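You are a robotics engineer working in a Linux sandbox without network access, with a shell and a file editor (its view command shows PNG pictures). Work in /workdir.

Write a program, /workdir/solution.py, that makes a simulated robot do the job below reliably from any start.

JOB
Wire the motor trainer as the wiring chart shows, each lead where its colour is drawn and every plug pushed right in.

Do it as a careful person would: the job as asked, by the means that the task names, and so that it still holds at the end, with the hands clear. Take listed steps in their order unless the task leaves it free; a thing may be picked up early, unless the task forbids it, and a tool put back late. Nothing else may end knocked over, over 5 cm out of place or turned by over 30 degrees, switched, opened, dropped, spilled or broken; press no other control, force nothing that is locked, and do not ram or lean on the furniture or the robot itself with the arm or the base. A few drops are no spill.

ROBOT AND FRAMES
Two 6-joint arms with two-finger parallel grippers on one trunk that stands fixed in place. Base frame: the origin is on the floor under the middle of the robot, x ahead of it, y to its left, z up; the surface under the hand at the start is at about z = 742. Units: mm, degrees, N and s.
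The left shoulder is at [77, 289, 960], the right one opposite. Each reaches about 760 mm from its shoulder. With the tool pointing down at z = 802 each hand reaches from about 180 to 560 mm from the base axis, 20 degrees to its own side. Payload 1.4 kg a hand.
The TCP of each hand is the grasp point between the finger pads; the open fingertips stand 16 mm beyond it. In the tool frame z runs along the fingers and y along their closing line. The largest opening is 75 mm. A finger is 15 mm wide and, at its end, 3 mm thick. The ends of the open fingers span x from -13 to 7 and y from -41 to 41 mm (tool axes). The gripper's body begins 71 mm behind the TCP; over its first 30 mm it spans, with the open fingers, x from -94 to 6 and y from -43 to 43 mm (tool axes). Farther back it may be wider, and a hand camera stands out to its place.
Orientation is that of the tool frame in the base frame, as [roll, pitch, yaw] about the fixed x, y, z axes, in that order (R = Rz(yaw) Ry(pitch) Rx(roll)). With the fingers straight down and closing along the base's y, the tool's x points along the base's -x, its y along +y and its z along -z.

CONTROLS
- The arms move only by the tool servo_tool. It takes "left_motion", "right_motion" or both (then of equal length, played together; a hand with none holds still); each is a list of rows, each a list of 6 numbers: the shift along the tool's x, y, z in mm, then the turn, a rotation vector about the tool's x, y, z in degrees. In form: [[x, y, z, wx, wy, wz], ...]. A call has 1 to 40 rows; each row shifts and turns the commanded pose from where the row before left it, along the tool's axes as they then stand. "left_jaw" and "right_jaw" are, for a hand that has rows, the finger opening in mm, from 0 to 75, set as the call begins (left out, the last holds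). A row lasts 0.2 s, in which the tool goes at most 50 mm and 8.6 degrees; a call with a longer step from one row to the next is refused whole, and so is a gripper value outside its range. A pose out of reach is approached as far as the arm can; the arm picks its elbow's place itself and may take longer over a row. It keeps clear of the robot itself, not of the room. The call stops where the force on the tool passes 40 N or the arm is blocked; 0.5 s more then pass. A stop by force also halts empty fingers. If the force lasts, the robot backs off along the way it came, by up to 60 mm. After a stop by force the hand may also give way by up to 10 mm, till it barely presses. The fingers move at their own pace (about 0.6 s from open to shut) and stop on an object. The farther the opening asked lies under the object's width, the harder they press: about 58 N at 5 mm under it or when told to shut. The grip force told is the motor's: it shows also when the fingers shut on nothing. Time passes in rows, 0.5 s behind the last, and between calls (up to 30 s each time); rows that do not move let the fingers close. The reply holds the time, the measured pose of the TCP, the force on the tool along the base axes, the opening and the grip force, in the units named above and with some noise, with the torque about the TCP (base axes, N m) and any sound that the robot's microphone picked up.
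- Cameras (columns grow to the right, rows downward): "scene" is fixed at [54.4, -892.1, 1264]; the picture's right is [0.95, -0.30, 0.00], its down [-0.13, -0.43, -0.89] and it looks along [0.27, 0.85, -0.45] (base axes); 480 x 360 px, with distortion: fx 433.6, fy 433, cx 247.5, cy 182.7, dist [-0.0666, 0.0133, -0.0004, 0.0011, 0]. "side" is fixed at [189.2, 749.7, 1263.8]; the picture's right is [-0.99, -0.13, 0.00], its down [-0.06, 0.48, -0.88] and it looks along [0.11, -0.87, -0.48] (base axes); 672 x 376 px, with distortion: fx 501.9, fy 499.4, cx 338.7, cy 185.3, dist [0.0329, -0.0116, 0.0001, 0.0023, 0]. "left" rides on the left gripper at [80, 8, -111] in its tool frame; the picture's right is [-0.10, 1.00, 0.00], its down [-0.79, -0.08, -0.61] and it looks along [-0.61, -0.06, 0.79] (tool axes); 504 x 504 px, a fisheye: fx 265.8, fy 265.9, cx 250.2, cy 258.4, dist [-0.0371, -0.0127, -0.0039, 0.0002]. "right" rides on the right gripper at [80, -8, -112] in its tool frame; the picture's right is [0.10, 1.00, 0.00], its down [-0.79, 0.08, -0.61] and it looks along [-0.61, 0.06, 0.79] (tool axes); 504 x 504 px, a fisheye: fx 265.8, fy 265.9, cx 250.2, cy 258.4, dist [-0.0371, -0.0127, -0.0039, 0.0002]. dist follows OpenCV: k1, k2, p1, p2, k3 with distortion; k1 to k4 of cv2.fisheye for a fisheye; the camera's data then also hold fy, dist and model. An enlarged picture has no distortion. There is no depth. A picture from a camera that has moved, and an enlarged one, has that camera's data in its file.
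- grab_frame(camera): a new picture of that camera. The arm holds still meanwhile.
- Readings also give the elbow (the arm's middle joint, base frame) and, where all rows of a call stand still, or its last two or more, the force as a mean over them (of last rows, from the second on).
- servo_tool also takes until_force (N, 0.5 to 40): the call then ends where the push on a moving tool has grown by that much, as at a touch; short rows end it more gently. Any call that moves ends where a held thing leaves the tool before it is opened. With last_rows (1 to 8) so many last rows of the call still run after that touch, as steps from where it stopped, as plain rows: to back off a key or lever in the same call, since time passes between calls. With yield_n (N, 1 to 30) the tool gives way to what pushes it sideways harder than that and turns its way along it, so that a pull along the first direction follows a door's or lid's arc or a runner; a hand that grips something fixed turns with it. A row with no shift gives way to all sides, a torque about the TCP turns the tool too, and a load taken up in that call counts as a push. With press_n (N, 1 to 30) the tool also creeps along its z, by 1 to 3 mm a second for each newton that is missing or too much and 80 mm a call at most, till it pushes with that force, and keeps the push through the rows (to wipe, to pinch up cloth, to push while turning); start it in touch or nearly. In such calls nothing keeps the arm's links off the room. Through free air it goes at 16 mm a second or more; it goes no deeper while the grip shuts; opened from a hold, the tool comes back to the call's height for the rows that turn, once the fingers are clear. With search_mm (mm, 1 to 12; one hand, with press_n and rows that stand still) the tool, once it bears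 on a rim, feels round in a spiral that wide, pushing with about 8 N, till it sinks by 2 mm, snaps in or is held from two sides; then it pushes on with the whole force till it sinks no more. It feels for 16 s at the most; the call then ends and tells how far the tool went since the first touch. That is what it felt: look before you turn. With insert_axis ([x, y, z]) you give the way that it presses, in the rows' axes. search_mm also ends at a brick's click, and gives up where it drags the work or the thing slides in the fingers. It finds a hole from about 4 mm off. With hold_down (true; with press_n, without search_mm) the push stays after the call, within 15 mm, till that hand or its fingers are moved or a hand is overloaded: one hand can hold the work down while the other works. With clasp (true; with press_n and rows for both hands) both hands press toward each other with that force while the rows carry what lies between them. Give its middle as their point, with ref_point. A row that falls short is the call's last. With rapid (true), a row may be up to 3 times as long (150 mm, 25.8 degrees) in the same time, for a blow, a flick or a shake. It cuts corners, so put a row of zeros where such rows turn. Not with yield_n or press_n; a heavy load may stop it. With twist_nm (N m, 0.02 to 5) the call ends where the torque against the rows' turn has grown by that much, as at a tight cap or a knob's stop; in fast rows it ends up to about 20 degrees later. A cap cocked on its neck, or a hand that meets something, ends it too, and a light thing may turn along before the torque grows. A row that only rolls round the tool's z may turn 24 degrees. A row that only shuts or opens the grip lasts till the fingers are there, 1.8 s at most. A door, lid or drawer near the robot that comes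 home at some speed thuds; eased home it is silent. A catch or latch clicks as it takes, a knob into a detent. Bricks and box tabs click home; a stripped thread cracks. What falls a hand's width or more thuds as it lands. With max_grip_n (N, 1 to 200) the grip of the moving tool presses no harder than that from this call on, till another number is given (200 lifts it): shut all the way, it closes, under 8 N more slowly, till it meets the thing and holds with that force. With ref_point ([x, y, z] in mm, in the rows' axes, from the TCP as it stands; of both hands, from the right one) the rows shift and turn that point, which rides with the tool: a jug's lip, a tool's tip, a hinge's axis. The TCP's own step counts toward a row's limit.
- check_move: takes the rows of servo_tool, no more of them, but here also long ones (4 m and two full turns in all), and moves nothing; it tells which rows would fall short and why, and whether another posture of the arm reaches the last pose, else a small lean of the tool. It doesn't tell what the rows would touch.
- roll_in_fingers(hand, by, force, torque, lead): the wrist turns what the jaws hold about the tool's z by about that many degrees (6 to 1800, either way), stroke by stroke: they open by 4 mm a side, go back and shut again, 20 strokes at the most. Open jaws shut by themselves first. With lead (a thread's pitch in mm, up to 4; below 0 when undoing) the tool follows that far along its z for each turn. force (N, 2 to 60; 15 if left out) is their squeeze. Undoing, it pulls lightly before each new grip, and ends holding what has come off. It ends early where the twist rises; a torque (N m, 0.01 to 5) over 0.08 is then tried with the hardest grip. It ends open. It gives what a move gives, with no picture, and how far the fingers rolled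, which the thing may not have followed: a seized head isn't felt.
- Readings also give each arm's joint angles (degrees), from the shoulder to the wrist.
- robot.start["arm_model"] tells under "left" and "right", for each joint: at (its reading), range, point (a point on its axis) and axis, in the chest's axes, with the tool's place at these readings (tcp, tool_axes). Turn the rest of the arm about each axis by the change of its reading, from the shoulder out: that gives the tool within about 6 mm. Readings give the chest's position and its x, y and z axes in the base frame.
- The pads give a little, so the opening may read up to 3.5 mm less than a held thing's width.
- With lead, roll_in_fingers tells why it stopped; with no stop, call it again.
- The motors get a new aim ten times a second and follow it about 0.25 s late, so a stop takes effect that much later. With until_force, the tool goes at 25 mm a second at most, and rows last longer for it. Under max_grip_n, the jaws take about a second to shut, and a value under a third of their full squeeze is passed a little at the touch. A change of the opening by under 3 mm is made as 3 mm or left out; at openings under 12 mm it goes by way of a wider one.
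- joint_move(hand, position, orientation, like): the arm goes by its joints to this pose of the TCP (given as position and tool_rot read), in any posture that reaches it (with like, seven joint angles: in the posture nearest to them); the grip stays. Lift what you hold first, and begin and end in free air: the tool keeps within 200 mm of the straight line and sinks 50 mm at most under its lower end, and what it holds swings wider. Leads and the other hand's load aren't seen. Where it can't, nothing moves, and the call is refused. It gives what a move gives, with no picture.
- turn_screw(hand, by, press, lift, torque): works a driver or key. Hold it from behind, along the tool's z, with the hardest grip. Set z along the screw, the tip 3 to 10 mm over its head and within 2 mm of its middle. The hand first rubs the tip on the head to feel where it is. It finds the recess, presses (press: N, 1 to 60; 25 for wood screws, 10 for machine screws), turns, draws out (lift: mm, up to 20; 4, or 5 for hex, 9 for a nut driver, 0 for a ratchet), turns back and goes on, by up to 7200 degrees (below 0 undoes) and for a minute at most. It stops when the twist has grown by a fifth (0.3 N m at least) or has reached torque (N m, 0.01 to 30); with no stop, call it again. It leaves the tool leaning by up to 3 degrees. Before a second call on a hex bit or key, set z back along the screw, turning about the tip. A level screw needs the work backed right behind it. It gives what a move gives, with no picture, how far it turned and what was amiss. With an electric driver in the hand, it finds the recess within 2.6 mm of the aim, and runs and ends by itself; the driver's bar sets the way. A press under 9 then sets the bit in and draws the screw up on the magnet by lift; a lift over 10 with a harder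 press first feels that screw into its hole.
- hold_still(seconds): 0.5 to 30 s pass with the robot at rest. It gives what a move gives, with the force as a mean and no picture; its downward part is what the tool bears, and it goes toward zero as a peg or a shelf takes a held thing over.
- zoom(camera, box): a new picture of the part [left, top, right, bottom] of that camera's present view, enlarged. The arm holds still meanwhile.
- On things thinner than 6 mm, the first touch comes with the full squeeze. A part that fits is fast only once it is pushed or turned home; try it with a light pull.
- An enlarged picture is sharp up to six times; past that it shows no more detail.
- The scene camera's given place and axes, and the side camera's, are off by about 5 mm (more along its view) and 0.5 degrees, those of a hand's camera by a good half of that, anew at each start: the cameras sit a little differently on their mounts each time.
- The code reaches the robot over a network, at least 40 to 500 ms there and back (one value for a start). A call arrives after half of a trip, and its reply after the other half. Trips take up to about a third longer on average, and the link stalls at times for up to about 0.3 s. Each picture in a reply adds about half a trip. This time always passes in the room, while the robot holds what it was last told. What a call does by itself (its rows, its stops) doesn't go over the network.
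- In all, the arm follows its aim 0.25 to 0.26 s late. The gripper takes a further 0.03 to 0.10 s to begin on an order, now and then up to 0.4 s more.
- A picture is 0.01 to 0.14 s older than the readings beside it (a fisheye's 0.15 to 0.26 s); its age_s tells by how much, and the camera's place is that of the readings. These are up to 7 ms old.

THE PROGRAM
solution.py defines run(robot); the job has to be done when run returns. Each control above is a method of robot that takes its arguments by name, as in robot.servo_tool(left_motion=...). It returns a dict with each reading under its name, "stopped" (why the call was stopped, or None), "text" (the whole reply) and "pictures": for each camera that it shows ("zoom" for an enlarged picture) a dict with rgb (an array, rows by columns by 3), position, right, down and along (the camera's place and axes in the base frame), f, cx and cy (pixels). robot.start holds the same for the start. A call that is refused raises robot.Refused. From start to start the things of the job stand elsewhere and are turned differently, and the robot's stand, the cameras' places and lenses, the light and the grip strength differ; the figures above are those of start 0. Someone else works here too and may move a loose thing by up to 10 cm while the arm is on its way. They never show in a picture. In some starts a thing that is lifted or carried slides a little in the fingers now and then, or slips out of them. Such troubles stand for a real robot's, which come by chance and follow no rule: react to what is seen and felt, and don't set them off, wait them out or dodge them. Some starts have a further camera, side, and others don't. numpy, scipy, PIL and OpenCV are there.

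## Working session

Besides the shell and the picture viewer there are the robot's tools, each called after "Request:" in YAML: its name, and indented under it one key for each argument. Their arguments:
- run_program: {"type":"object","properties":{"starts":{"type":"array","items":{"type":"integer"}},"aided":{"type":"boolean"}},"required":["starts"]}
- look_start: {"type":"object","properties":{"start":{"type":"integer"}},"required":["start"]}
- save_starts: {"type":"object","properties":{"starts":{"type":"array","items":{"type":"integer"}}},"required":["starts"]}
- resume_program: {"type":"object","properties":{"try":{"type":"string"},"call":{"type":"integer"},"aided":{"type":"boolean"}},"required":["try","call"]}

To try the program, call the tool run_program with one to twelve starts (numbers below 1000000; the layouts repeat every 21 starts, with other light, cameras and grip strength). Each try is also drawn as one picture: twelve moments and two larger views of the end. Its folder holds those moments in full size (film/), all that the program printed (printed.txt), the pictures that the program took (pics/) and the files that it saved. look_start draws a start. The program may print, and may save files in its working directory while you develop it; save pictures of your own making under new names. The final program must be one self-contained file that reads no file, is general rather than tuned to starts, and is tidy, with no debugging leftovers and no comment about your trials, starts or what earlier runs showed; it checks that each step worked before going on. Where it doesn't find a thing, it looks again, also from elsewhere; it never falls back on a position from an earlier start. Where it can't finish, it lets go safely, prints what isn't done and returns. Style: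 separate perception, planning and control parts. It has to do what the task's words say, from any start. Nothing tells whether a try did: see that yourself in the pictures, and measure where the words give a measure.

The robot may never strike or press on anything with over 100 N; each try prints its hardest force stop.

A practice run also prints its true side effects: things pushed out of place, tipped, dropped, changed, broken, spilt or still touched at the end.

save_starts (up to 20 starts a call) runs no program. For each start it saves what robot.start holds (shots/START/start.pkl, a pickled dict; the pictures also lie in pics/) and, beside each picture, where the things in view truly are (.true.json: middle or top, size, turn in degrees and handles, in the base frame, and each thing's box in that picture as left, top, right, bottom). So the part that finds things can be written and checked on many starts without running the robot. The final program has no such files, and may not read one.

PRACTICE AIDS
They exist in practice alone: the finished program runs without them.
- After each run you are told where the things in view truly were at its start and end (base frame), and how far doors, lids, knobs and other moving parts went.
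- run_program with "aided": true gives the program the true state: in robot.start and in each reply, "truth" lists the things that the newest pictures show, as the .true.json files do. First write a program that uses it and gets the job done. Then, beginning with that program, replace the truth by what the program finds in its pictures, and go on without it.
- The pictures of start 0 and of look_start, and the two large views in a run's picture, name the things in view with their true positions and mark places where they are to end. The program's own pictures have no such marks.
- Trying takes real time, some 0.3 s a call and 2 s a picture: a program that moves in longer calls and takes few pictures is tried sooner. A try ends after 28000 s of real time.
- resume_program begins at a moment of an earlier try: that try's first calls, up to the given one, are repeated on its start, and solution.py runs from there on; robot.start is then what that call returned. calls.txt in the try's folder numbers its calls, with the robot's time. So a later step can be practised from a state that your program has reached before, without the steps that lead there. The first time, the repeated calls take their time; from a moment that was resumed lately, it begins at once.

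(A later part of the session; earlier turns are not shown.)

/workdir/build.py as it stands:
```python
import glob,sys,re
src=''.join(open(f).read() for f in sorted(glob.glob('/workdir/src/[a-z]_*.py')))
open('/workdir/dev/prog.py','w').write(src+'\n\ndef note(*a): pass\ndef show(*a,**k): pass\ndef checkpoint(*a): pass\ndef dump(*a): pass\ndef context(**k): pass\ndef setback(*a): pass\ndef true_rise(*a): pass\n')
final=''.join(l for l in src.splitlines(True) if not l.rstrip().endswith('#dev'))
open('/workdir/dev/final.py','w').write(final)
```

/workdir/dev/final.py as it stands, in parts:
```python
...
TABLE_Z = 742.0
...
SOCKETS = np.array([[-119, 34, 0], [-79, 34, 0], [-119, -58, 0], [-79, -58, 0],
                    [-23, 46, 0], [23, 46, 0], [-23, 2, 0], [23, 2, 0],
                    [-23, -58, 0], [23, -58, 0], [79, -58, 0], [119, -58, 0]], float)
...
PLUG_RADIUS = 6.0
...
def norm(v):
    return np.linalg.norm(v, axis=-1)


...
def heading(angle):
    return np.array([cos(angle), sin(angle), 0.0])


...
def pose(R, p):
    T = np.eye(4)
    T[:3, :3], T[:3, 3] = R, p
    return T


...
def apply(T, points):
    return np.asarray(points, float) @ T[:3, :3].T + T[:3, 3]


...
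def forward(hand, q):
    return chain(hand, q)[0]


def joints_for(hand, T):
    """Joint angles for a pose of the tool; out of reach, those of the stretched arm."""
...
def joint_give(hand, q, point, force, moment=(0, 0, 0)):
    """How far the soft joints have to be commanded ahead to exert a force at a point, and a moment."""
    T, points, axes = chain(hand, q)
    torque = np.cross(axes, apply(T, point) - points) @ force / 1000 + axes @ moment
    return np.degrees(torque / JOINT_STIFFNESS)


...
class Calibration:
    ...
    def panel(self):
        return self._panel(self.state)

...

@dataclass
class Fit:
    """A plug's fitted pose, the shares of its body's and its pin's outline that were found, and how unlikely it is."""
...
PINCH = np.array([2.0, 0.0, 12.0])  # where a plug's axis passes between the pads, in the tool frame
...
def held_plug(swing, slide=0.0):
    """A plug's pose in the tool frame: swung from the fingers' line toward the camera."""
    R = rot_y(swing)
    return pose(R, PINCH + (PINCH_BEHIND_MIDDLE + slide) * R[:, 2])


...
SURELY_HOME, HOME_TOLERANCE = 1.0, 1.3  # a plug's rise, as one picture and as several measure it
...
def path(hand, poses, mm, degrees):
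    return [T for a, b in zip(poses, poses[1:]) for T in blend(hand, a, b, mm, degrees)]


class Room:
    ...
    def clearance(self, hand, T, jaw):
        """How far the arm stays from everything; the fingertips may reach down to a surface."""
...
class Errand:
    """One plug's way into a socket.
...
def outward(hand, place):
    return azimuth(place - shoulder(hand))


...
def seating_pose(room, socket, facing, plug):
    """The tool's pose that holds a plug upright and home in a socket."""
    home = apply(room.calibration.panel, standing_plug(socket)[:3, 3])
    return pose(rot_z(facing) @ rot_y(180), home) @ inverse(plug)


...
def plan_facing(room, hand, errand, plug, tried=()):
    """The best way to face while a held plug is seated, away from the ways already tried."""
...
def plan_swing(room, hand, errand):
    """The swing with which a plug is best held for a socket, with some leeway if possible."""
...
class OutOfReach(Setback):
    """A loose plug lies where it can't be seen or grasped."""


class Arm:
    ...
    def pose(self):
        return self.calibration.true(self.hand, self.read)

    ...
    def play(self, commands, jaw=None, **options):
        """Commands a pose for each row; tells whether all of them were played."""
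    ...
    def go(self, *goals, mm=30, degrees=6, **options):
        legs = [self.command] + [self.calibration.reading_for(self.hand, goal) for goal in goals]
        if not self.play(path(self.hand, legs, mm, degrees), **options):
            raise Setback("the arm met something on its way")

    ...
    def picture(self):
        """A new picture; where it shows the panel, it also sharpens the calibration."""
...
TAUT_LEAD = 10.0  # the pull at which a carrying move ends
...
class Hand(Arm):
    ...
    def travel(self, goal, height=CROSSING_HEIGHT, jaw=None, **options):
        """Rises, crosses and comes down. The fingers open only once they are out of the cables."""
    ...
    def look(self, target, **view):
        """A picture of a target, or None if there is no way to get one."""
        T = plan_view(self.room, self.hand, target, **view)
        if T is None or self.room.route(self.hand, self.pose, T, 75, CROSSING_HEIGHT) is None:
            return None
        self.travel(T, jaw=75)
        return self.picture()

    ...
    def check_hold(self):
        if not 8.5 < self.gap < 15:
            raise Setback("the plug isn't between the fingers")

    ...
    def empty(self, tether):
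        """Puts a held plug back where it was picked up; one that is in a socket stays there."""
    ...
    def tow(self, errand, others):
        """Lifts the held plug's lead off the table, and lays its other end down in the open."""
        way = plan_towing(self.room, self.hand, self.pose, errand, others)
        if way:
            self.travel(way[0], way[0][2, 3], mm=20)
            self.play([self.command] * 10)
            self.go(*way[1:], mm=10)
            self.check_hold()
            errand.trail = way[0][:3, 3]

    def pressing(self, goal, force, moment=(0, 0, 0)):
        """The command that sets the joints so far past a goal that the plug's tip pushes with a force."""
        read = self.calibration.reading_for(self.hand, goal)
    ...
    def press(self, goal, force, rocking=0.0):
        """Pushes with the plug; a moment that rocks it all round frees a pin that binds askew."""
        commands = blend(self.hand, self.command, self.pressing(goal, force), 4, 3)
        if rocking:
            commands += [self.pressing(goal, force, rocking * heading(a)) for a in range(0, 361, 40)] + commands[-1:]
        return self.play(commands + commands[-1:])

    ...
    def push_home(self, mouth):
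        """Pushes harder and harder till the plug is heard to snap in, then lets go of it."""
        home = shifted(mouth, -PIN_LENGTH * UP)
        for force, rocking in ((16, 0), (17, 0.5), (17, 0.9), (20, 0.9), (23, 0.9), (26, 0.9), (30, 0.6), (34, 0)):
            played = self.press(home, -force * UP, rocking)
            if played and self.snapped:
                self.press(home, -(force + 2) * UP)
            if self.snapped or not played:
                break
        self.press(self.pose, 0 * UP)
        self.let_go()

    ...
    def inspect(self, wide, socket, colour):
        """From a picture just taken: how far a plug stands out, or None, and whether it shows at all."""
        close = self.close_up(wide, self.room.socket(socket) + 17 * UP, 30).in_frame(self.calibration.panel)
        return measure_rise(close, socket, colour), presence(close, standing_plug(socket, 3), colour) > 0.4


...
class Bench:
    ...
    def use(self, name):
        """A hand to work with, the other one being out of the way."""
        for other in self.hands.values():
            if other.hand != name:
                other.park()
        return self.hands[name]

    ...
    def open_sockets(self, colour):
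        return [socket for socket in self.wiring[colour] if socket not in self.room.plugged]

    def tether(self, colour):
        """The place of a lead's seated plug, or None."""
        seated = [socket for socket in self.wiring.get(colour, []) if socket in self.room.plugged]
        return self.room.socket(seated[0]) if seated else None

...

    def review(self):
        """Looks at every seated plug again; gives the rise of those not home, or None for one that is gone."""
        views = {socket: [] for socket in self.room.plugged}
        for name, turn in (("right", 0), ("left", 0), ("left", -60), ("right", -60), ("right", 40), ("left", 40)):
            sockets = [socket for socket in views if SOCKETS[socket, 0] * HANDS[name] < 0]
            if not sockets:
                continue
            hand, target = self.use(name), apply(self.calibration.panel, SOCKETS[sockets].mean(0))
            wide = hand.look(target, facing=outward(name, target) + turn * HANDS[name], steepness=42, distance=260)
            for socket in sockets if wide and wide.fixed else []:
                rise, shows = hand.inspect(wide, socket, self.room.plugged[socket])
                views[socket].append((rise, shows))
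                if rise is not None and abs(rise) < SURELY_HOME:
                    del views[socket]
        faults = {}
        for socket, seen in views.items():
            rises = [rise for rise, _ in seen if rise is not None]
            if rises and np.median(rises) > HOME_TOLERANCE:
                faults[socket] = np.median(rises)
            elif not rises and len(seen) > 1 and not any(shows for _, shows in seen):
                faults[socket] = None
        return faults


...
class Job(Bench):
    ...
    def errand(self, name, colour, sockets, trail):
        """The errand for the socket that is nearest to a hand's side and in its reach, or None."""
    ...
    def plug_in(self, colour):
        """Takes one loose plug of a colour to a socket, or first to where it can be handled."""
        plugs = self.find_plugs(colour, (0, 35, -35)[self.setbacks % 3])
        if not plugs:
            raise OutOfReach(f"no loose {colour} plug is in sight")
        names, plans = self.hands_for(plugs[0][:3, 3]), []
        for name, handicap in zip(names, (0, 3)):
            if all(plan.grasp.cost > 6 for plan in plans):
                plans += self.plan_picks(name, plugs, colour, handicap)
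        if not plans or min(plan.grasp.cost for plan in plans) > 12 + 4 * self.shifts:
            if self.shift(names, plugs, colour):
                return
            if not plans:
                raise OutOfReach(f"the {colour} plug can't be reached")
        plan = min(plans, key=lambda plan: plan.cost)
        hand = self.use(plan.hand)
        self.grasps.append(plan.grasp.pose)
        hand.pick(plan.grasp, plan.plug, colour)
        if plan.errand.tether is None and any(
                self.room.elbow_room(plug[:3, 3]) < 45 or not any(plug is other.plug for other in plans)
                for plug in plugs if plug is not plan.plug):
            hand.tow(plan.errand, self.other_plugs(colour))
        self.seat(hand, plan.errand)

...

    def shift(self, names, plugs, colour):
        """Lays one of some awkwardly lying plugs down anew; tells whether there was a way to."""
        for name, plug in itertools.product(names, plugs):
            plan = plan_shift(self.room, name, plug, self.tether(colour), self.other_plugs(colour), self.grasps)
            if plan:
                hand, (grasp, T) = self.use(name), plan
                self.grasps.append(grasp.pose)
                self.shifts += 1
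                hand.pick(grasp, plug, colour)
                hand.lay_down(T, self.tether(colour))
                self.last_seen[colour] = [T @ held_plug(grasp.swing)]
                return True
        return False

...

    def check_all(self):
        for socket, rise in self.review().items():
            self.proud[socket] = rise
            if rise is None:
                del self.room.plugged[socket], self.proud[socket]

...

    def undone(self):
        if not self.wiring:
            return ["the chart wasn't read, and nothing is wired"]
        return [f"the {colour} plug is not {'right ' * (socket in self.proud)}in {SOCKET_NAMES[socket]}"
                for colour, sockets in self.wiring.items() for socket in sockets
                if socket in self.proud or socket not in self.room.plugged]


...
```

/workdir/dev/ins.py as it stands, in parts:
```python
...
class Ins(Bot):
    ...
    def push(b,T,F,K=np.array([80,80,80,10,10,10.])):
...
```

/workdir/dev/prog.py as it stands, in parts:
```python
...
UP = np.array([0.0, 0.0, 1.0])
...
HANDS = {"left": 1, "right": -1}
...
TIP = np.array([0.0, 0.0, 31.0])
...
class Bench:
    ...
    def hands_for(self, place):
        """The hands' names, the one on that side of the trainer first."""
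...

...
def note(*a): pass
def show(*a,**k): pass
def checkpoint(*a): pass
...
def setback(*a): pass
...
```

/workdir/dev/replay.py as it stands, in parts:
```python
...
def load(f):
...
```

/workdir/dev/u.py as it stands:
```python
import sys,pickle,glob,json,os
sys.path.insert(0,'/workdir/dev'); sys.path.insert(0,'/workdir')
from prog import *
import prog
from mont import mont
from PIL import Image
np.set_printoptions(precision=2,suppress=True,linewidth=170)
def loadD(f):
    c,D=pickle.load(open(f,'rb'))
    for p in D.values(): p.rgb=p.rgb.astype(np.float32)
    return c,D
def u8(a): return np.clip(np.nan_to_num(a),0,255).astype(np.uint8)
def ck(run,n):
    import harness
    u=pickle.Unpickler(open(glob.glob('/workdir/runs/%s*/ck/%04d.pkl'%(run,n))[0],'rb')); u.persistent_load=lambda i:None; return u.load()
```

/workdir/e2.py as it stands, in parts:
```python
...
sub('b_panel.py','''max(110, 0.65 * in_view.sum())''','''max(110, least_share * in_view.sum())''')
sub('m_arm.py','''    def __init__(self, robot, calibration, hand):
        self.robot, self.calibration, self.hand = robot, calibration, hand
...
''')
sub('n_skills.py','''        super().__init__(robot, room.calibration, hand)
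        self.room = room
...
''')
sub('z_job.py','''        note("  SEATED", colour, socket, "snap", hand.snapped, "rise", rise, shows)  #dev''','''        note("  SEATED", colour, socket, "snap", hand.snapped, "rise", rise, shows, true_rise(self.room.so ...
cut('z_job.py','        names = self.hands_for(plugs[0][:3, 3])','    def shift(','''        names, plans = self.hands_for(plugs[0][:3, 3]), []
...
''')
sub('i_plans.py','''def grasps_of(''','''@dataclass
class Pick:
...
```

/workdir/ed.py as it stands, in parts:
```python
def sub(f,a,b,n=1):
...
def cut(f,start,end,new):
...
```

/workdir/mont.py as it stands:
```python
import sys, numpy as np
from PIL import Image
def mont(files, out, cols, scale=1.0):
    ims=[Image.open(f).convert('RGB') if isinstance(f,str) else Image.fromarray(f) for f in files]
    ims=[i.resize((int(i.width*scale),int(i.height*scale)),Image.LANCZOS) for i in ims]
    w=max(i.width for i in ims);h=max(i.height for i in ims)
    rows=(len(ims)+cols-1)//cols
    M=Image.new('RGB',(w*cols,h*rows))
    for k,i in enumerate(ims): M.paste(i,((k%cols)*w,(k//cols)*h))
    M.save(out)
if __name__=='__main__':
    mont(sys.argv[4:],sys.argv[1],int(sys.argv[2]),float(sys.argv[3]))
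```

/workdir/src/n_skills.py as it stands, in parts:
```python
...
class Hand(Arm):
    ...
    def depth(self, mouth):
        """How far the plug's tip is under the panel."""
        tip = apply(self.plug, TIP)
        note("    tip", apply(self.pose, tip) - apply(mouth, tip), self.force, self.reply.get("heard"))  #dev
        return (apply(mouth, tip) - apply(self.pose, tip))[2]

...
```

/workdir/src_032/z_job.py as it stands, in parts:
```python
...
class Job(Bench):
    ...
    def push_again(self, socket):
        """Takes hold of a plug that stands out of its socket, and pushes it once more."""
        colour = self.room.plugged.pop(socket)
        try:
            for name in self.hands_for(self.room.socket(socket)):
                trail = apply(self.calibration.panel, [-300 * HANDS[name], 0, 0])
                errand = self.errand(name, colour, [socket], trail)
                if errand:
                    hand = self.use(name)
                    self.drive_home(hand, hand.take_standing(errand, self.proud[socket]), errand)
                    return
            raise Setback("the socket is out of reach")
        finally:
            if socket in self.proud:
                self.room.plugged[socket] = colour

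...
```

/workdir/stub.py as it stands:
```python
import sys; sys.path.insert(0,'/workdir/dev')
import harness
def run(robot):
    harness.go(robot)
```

```bash
cd /workdir/dev; cat > t51.py <<'EOF'
import glob,re,sys
for d in sorted(sum([glob.glob('/workdir/runs/%s*'%r) for r in sys.argv[1:]],[])):
    out=[];T=[];sw=0
    for l in open(d+'/log.txt'):
        w=l.split()
        if len(w)<2: continue
        if w[1]=='line' : T=[]
        if w[1]=='holds': sw=float(w[2])
        if w[1]=='tip':
            v=[float(x) for x in re.findall(r'-?\d+\.\d*',l)]; T.append((v[5],w[-1]))
        if w[1]=='SEATED':
            k=next((i for i,t in enumerate(T) if 'snap' in t[1]),None)
            out.append('%s:%s'%(w[3],'%d%s'%(T[k][0],"'"*max(0,k-2)) if k is not None else 'NO%d'%max(t[0] for t in T))); T=[]
    print(d[14:17],d[23:],' '.join(out))
EOF
python3 t51.py 026 032
```

```text
026 105 0:24''' 1:9 6:NO27 2:11 8:27'''' 9:20' 3:23'' 10:19' 5:14 11:14 7:23'' 4:NO26 4:NO27 4:NO27
026 106 0:10 4:20'' 1:11 2:6 8:15
026 107 0:23''
026 108 0:14
026 109 0:15 4:NO25 4:17 1:19 6:22' 2:13 8:19' 9:19'
026 110 0:21' 4:NO18 4:16 1:9 1:NO24 6:18' 2:16 8:20' 9:20'
026 111 0:15
026 112 0:13 4:9 1:20' 1:NO34 6:19' 2:17 8:20' 9:13 3:15
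026 113 1:18
026 115 0:6 4:14 1:14 6:14 2:15' 8:14 9:9 3:23''
026 117 
026 118 0:20' 4:19' 1:14 6:14 2:15 8:16 9:20' 3:NO30 3:15 10:21' 5:10 11:18 7:22''
032 107 0:16'' 4:14 1:14 6:14 2:13 8:15 9:15 3:19''' 10:15 5:16 11:16 7:16''
032 108 0:16' 4:18'' 4:NO27 1:11 6:19'' 2:19 8:19 9:14' 3:11 10:16 5:9 11:15' 5:NO31
032 111 0:8 4:15 1:14 6:15 2:15 8:15 9:15 3:20''' 10:16 5:16' 11:18''' 7:15
032 114 0:14 1:18'''
032 116 0:17' 4:15 1:19''' 6:15'' 6:NO27 2:18 9:18''' 3:17 10:16 5:19''' 11:16'
032 119 0:18''' 4:16' 1:17''' 1:NO31 6:16'' 2:7 8:15 9:15 3:18''' 10:15 5:19''' 11:12'' 7:14 7:NO29
032 120 0:13 4:17''' 1:15' 6:NO31 2:14 8:8 9:16 3:23''''' 3:NO30 10:15'
032 121 0:19''' 4:15 1:15'' 6:8 2:15 8:18''' 9:15 3:14 10:14 5:19''' 11:15'' 7:16'
032 122 0:18''' 4:14 1:16' 6:17''' 2:14 8:17''' 9:20''' 9:NO31 3:18 10:18'' 5:17 11:15 7:1'
032 123 0:14 4:14' 1:16 6:14 2:16 9:15 3:2' 10:19'''
032 124 0:16' 4:15'' 1:16'' 6:16' 2:8 8:16'' 9:13 3:11 10:16 5:18' 11:10 7:17
032 125 0:15 4:19''' 1:15' 6:15'' 2:13 8:14 9:15' 3:16' 10:13 5:18''' 11:18''' 7:13
```

```bash
cd /workdir/dev; cat > t52.py <<'EOF'
from u import *
L=pickle.load(open('layouts.pkl','rb'))
for k,(run,n) in sorted(L.items()):
    job=ck(os.path.basename(run),n); room=job.room; out=[]
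    for name,s in (('left',0),('left',1),('left',2),('right',9),('right',10),('right',11)):
        e=Errand('red',s,None,apply(room.calibration.panel,[-300*HANDS[name],0,0])); e.swing=plan_swing(room,name,e)
        if e.swing is None: out.append('--'); continue
        p=held_plug(e.swing); f=plan_facing(room,name,e,p); T=seating_pose(room,s,f,p); q=joints_for(name,T)
        c=[room.clearance(name,forward(name,q+joint_give(name,q,apply(p,TIP),F*UP)),12) for F in (12,20,26)]
        out.append('s%d %d/%d/%d'%(e.swing,*c))
    print(k,room.calibration.panel[:2,3].round(),' | '.join(out))
EOF
python3 t52.py
```

```text
0 [393. -65.] s20 33/33/33 | s20 10/13/16 | s16 55/73/87 | s20 59/80/95 | s20 13/28/44 | s20 12/22/33
1 [332. -84.] s20 25/24/25 | s20 31/32/34 | s20 59/76/85 | s16 28/39/47 | s12 24/22/28 | s20 14/11/21
2 [451.  15.] s20 10/10/13 | s20 19/20/23 | s20 61/85/103 | s20 65/81/84 | s20 27/52/76 | s20 19/39/58
3 [415. -20.] s20 39/40/42 | s20 30/33/36 | s20 60/83/101 | s16 59/78/88 | s20 22/43/64 | s20 15/29/44
4 [429. -87.] s20 36/38/40 | s20 53/57/60 | s20 67/95/118 | s20 61/82/98 | s20 14/31/49 | s20 13/25/38
5 [514. -24.] s20 82/90/95 | s24 89/96/93 | s20 71/101/126 | s20 67/92/116 | s20 25/55/79 | s20 23/48/70
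6 [428.  19.] s20 25/25/26 | s20 16/18/22 | s20 59/80/98 | s20 64/86/98 | s20 28/49/72 | s20 18/35/54
7 [365.  21.] s16 50/49/48 | s16 40/40/41 | s20 50/63/73 | s16 58/75/85 | s20 23/42/53 | s20 14/27/42
8 [342. -74.] s20 14/11/11 | s20 15/15/15 | s16 33/45/55 | s20 45/57/67 | s20 14/24/39 | s20 9/14/24
9 [492. -86.] s24 89/100/97 | s28 97/98/95 | s20 74/106/133 | s20 65/85/105 | s20 19/43/64 | s20 17/36/54
10 [337.  32.] s16 53/63/63 | s16 55/55/55 | s16 30/40/48 | s16 39/53/65 | s16 32/36/43 | s20 15/24/40
11 [504.   1.] s20 35/39/44 | s24 48/51/47 | s20 69/97/120 | s20 75/102/126 | s20 29/60/86 | s20 22/47/69
12 [304. -35.] s20 24/22/21 | s20 18/18/18 | s20 26/37/46 | s28 31/38/42 | s28 26/32/38 | s12 20/15/16
13 [435. -33.] s20 25/28/31 | s20 50/51/54 | s20 63/88/108 | s20 66/91/106 | s20 21/43/64 | s20 15/30/47
14 [382.  75.] s20 52/48/46 | s16 39/39/39 | s20 51/68/81 | s20 65/87/96 | s20 28/50/68 | s20 19/37/56
15 [394. -28.] s20 18/17/19 | s20 24/25/27 | s20 59/81/99 | s16 56/75/88 | s20 23/40/55 | s20 14/24/39
16 [457. -24.] s20 13/15/18 | s20 16/19/23 | s20 65/91/105 | s20 69/94/110 | s20 23/48/70 | s20 17/35/53
17 [450.  27.] s16 24/29/31 | s16 13/15/18 | s20 60/83/101 | s20 71/96/112 | s20 23/51/75 | s20 19/41/61
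18 [515.   8.] s20 28/32/36 | s24 35/37/34 | s20 69/99/116 | s20 75/104/128 | s20 29/61/88 | s20 24/51/75
19 [353. -75.] s24 8/7/7 | s24 13/13/14 | s20 60/82/96 | s16 48/58/66 | s20 21/34/50 | s20 12/15/26
20 [432. -96.] s20 31/35/39 | s20 51/54/59 | s20 68/97/120 | s20 61/83/100 | s20 15/32/50 | s20 12/25/39
```

```bash
cd /workdir; cat > /tmp/e4.py <<'EOF'
import sys; sys.path.insert(0,'/workdir')
from ed import *
sub('i_plans.py','''@dataclass
class Pivot:''','''def push_direction(hand, T, plug):
    """Straight down, or leant as little as the soft wrist needs to bear the push."""
    q, tip = joints_for(hand, T), apply(plug, TIP)
    return min((lean * heading(a) - UP for lean in (0, 0.1, 0.2) for a in range(0, 360, 30)),
               key=lambda push: max(7, *np.abs(joint_give(hand, q, tip, 20 * push)[3:])) + 5 * norm(push[:2]))


@dataclass
class Pivot:''')
sub('n_skills.py','''        for force, rocking in ((16, 0), (17, 0.5), (17, 0.9), (20, 0.9), (23, 0.9), (26, 0.9), (30, 0.6), (34, 0)):
            played = self.press(home, -force * UP, rocking)
''','''        push = push_direction(self.hand, home, self.plug)
        note("    lean", push)  #dev
        for force, rocking in ((16, 0), (17, 0.5), (17, 0.9), (20, 0.9), (23, 0.9), (26, 0.9), (30, 0.6), (34, 0)):
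            played = self.press(home, force * push, rocking)
''')
sub('n_skills.py','self.press(home, -(force + 2) * UP)','self.press(home, (force + 2) * push)')
sub('n_skills.py','''self.force, self.reply.get("heard"))  #dev''','''self.force, (joints_for(self.hand, self.command) - joints_for(self.hand, self.read)).round(), self.reply.get("heard"))  #dev''')
sub('n_skills.py','''            self.travel(way[0], way[0][2, 3], mm=20)
            self.play([self.command] * 10)
            self.picture()  #dev
            self.go(*way[1:], mm=10)
            self.picture()  #dev
            self.check_hold()
            errand.trail = way[0][:3, 3]
''','''            errand.trail = np.r_[way[0][:2, 3], TABLE_Z + PLUG_RADIUS]
            if self.origin is None:
                self.origin = pose(way[0][:3, :3], errand.trail - way[0][:3, :3] @ PINCH)
            self.travel(way[0], way[0][2, 3], mm=20, until_force=TAUT_LEAD + 4)
            self.play([self.command] * 10)
            self.picture()  #dev
            self.go(*way[1:], mm=10)
            self.check_hold()
''')
cut('y_search.py','    def review(self',None,'''    def review(self, expected):
        """Looks for plugs of the expected colours in sockets, from other sides where a doubt is left.

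        Gives for each socket the plug's rise, None if it shows no such plug, or 0 if it can't be seen.
        """
        views, doubtful = {socket: [] for socket in expected}, set(expected)
        for name, turn in (("right", 0), ("left", 0), ("left", -60), ("right", -60), ("right", 40), ("left", 40)):
            sockets = [socket for socket in doubtful if SOCKETS[socket, 0] * HANDS[name] < 0]
            if not sockets:
                continue
            hand, target = self.use(name), apply(self.calibration.panel, SOCKETS[sockets].mean(0))
            wide = hand.look(target, facing=outward(name, target) + turn * HANDS[name], steepness=42, distance=260)
            for socket in sockets if wide and wide.fixed else []:
                rise, shows = hand.inspect(wide, socket, expected[socket])
                views[socket].append((rise, shows))
                if rise is not None and abs(rise) < SURELY_HOME:
                    views[socket] = views[socket][-1:]
                    doubtful.remove(socket)
        note("REVIEW", {s: v for s, v in views.items() if s in doubtful})  #dev
        verdicts = {}
        for socket, seen in views.items():
            rises = [rise for rise, _ in seen if rise is not None]
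            if rises:
                verdicts[socket] = np.median(rises)
            elif len(seen) > 1 and not any(shows for _, shows in seen):
                verdicts[socket] = None
        return verdicts
''')
sub('y_search.py','''Gives for each socket the plug's rise, None if it shows no such plug, or 0 if it can't be seen.''','''Gives each plug's rise, or None where there is none. A socket that can't be judged is left out.''')
cut('z_job.py','    def check_all(self','    def undone(self','''    def check(self, expected):
        """Brings what is known of some sockets up to date with what the pictures show."""
        for socket, rise in self.review(expected).items():
            self.room.plugged.pop(socket, None)
            self.proud.pop(socket, None)
            if rise is not None:
                self.room.plugged[socket] = expected[socket]
                if rise > HOME_TOLERANCE:
                    self.proud[socket] = rise

    def attempt(self, step, *arguments, colour=None):
        """Runs a step. After a setback it empties the hands and gives the setback."""
        try:
            step(*arguments)
        except (Setback, ValueError, cv2.error) as trouble:
            self.setbacks += 1
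            setback(self, trouble)  #dev
            for hand in self.hands.values():
                hand.empty(self.tether(colour))
            return trouble
        return None

    def mend(self, sockets):
        for socket in list(sockets) * 2:
            if socket in self.proud:
                self.attempt(self.push_again, socket)

    def wire_lead(self, colour):
        """Seats a lead's plugs. A second plug that can't be had where it lies is drawn into the open."""
        failures = 0
        for _ in range(7):
            sockets = self.open_sockets(colour)
            if not sockets:
                return
            checkpoint(self, "plug", colour)  #dev
            trouble = self.attempt(self.plug_in, colour, colour=colour)
            failures = failures + 1 if trouble else 0
            if isinstance(trouble, OutOfSight):
                self.attempt(self.check, dict.fromkeys(sockets, colour))
            if len(sockets) == len(self.open_sockets(colour)) == 1 and (isinstance(trouble, OutOfReach) or failures > 1):
                checkpoint(self, "draw", colour)  #dev
                self.attempt(self.draw_out, colour)
                failures, sockets = 0, self.wiring[colour]
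            self.mend(sockets)

    def wire(self):
        for _ in range(4):
            for colour in self.wiring:
                self.wire_lead(colour)
            checkpoint(self, "review")  #dev
            self.attempt(self.check, dict(self.room.plugged))
            if not self.undone():
                return
            self.mend(self.proud)

''')
sub('z_job.py','raise OutOfReach(f"no loose','raise OutOfSight(f"no loose')
cut('z_job.py','        if not plans or min(plan.grasp.cost','        plan = min(plans','''        if not plans or min(plan.grasp.cost for plan in plans) > 12 + 4 * self.shifts:
            second = self.tether(colour) is not None
            if self.shift(names, plugs, colour, 6 if second else 40):
                return
            if not plans or (second and not self.shifts):
                self.shifts += 1
                raise OutOfReach(f"the {colour} plug can't be reached")
''')
sub('z_job.py','''    def shift(self, names, plugs, colour):
        """Lays one of some awkwardly lying plugs down anew; tells whether there was a way to."""''','''    def shift(self, names, plugs, colour, most_cost):
        """Lays one of some awkwardly lying plugs down anew; tells whether there was a fair way to."""''')
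sub('z_job.py','''            if plan:
                hand, (grasp''','''            if plan and plan[0].cost < most_cost:
                hand, (grasp''')
sub('m_arm.py','''    """A loose plug lies where it can't be seen or grasped."""
''','''    """A loose plug lies where it can't be grasped."""


class OutOfSight(OutOfReach):
    """A loose plug isn't found."""
''')
EOF
python3 /tmp/e4.py; python3 build.py; python3 dev/lint.py dev/final.py | head -3; sed -n '/def seat(/,/def check(/p' src/z_job.py
```

```text
unused globals []
unused members []
unknown attrs {'jac', 'x', 'fun'}
    def seat(self, hand, errand):
        """Swings the held plug pin-down, finds its socket with it and pushes it in."""
        missed = []
        for _ in range(5):
            if plan_facing(self.room, hand.hand, errand, hand.plug) is None:
                hand.pivot(errand)
            facing = hand.present(errand, missed)
            if facing is None:
                continue
            checkpoint(self, "present", errand.colour, errand.socket)  #dev
            mouth = hand.find_socket(errand.socket, facing)
            if mouth is not None:
                self.drive_home(hand, mouth, errand)
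                self.grasps, self.shifts = [], 0
                return
            missed.append(facing)
            if len(missed) == 2:
                break
        raise Setback("the pin doesn't find its socket")

    def drive_home(self, hand, mouth, errand):
        """Pushes a plug in, and notes from the sound and a look whether it is home."""
        socket, colour = errand.socket, errand.colour
        try:
            hand.push_home(mouth)
        finally:
            self.room.plugged[socket], self.proud[socket] = colour, 4.0
        rise, shows = hand.inspect(hand.picture(), socket, colour)
        note("  SEATED", colour, socket, "snap", hand.snapped, "rise", rise, shows, true_rise(self.room.socket(socket)))  #dev
        if hand.snapped if rise is None else rise < (HOME_TOLERANCE + 0.5 if hand.snapped else SURELY_HOME):
            del self.proud[socket]
        elif rise is not None:
            self.proud[socket] = rise
        elif not shows:
            del self.room.plugged[socket], self.proud[socket]
            raise Setback("the plug didn't stay in its socket")

    def grip_standing(self, socket):
        """Takes hold of a plug in its socket; gives the hand, its errand and its pose at the mouth."""
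        colour, rise = self.room.plugged.pop(socket), self.proud.get(socket, 0.0)
        try:
            for name in self.hands_for(self.room.socket(self.wiring[colour]).mean(0)):
                trail = apply(self.calibration.panel, [-300 * HANDS[name], 0, 0])
                errand = self.errand(name, colour, [socket], trail)
                if errand:
                    hand = self.use(name)
                    return hand, errand, hand.take_standing(errand, rise)
            raise Setback("the socket is out of reach")
        finally:
            self.room.plugged[socket] = colour

    def push_again(self, socket):
        """Pushes a plug that stands out of its socket once more."""
        hand, errand, mouth = self.grip_standing(socket)
        self.drive_home(hand, mouth, errand)

    def draw_out(self, colour):
        """Unplugs a lead's seated end, tows its loose end into the open, and seats the first one again."""
        socket, = set(self.wiring[colour]) & set(self.room.plugged)
        hand, errand, mouth = self.grip_standing(socket)
        self.proud[socket] = 4.0
        hand.pull_out(mouth)
        del self.room.plugged[socket], self.proud[socket]
        self.last_seen[colour] = []
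        errand.tether = None
        hand.tow(errand, self.other_plugs(colour))
        self.seat(hand, errand)

    def check(self, expected):
```

```bash
cd /workdir; python3 - <<'EOF'
from ed import *
sub('z_job.py','self.hands_for(self.room.socket(self.wiring[colour]).mean(0))','self.hands_for(self.room.socket(socket))')
EOF
python3 build.py; cp stub.py solution.py; cp dev/prog.py dev/prog036.py; cat sm gs | head -60
```

```text
#!/usr/bin/env python3
# sm RUN [maxevents]: digest of each start of a run
import sys,glob,re,os
M=int(sys.argv[2]) if len(sys.argv)>2 else 12
for d in sorted(glob.glob('/workdir/runs/%s*'%sys.argv[1]),key=lambda d:int(d.split('start')[1])):
    if not os.path.exists(d+'/log.txt'): continue
    out=[];ev=0;n=0
    for l in open(d+'/log.txt'):
        w=l.split()
        if not w: continue
        s=None
        if w[0].isdigit() and len(w)>1:
            k=w[1]
            if k=='==' and w[2]=='plug': s='|%s@%s'%(w[3][:3],w[0])
            elif k=='SEATED': s='S%s%s%s'%(w[3],'' if w[5]=='True' else '!','' if w[7]!='None' and float(w[7])<1.5 else '(%s)'%w[7])+''.join('[T%s]'%x for x in re.findall(r"'T', (-?[\d.]+)",l) if abs(float(x))>0.5)
            elif k=='holds': s='h%d%s'%(round(float(w[2])),'?' if float(w[-1])<0.8 else '')
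            elif k=='TEXT': s='<%s TEXT %s>'%(w[0],l.split('(',1)[-1][:50].strip())
            elif k=='MISSED': s='M'
            elif k in('TURN','TOW','REPIVOT','UNPLUG'): s=k
            elif k=='MOVED': s='MOVED%s'%re.sub(r'\s+',' ',l.split('MOVED')[1].strip())
            elif k=='STOP': s='<%s stop %s>'%(w[0],re.sub(r'.*?hand\): ','',l.strip())[:22])
            elif k in('SETBACK','HEARD','REVIEW','END','GIVEUP'):
                t=re.sub(r'\s+',' ',l.strip()).replace('the ','')[:42]; s='<%s>'%t.replace('SETBACK ','!! '); ev+=k=='SETBACK'
                if k=='END' and ev>M: out.append('... '+s)
        elif 'Error' in l or l.startswith('prog.'): out.append('<<%s>>'%l.strip()[:100])
        if s and ev<=M: out.append(s)
    print('##',os.path.basename(d),' '.join(out))
#!/usr/bin/env python3
# gs RUN : every grasp and what came of it
import sys,glob,re,os
for d in sorted(glob.glob('/workdir/runs/%s*'%sys.argv[1]),key=lambda d:int(d.split('start')[1])):
    if not os.path.exists(d+'/log.txt'): continue
    out=None
    def flush():
        if out and len(out)>1 and (len(sys.argv)<3 or re.search(sys.argv[2],' '.join(out))): print(' '.join(out))
    for l in open(d+'/log.txt'):
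        l=re.sub(r'\s+',' ',l.replace('array','')).replace('[ ','[').strip(); w=l.split()
        if len(w)<2 or not w[0].isdigit(): continue
        k=w[1]; N=lambda s:[float(x) for x in re.findall(r'-?\d+\.?\d*',s)]
        if k=='==' and w[2]=='plug': flush(); out=['%s@%s %s%d'%(d.split('start')[1],w[0],w[3][:3],l.count("'%s'"%w[3])+1)]; pl=''
        elif out is None: continue
        elif k=='plugs': pl=l
        elif k=='grasp':
            n=N(l.split('grasp')[1]); p=N(pl.split('plugs')[1]); P=min([p[i:i+5] for i in range(0,len(p),5)],key=lambda q:abs(q[0]-n[0])+abs(q[1]-n[1]))
            out.append('%s(%d,%d,%d a%d p%d) j%d sw%d c%.1f f%d'%(w[2][0],*P,*n[3:7]))
        elif k=='TURN': out.append('TURN')
        elif k=='down': out.append('dz%.0f'%N(l)[3])
        elif k=='shut': out.append('gap%.1f'%N(l)[4])
        elif k=='holds': out.append('h%d/%d%s'%(round(float(w[2])),round(float(w[4])),'?' if float(w[-1])<0.8 else ''))
        elif k=='MISSED': out.append('M')
        elif k=='SEATED': out.append('S%s%s(%s)'%(w[3],'' if w[5]=='True' else '!',w[7]))
        elif k=='SETBACK': out.append('!!'+' '.join(w[3:7]))
    flush()
```

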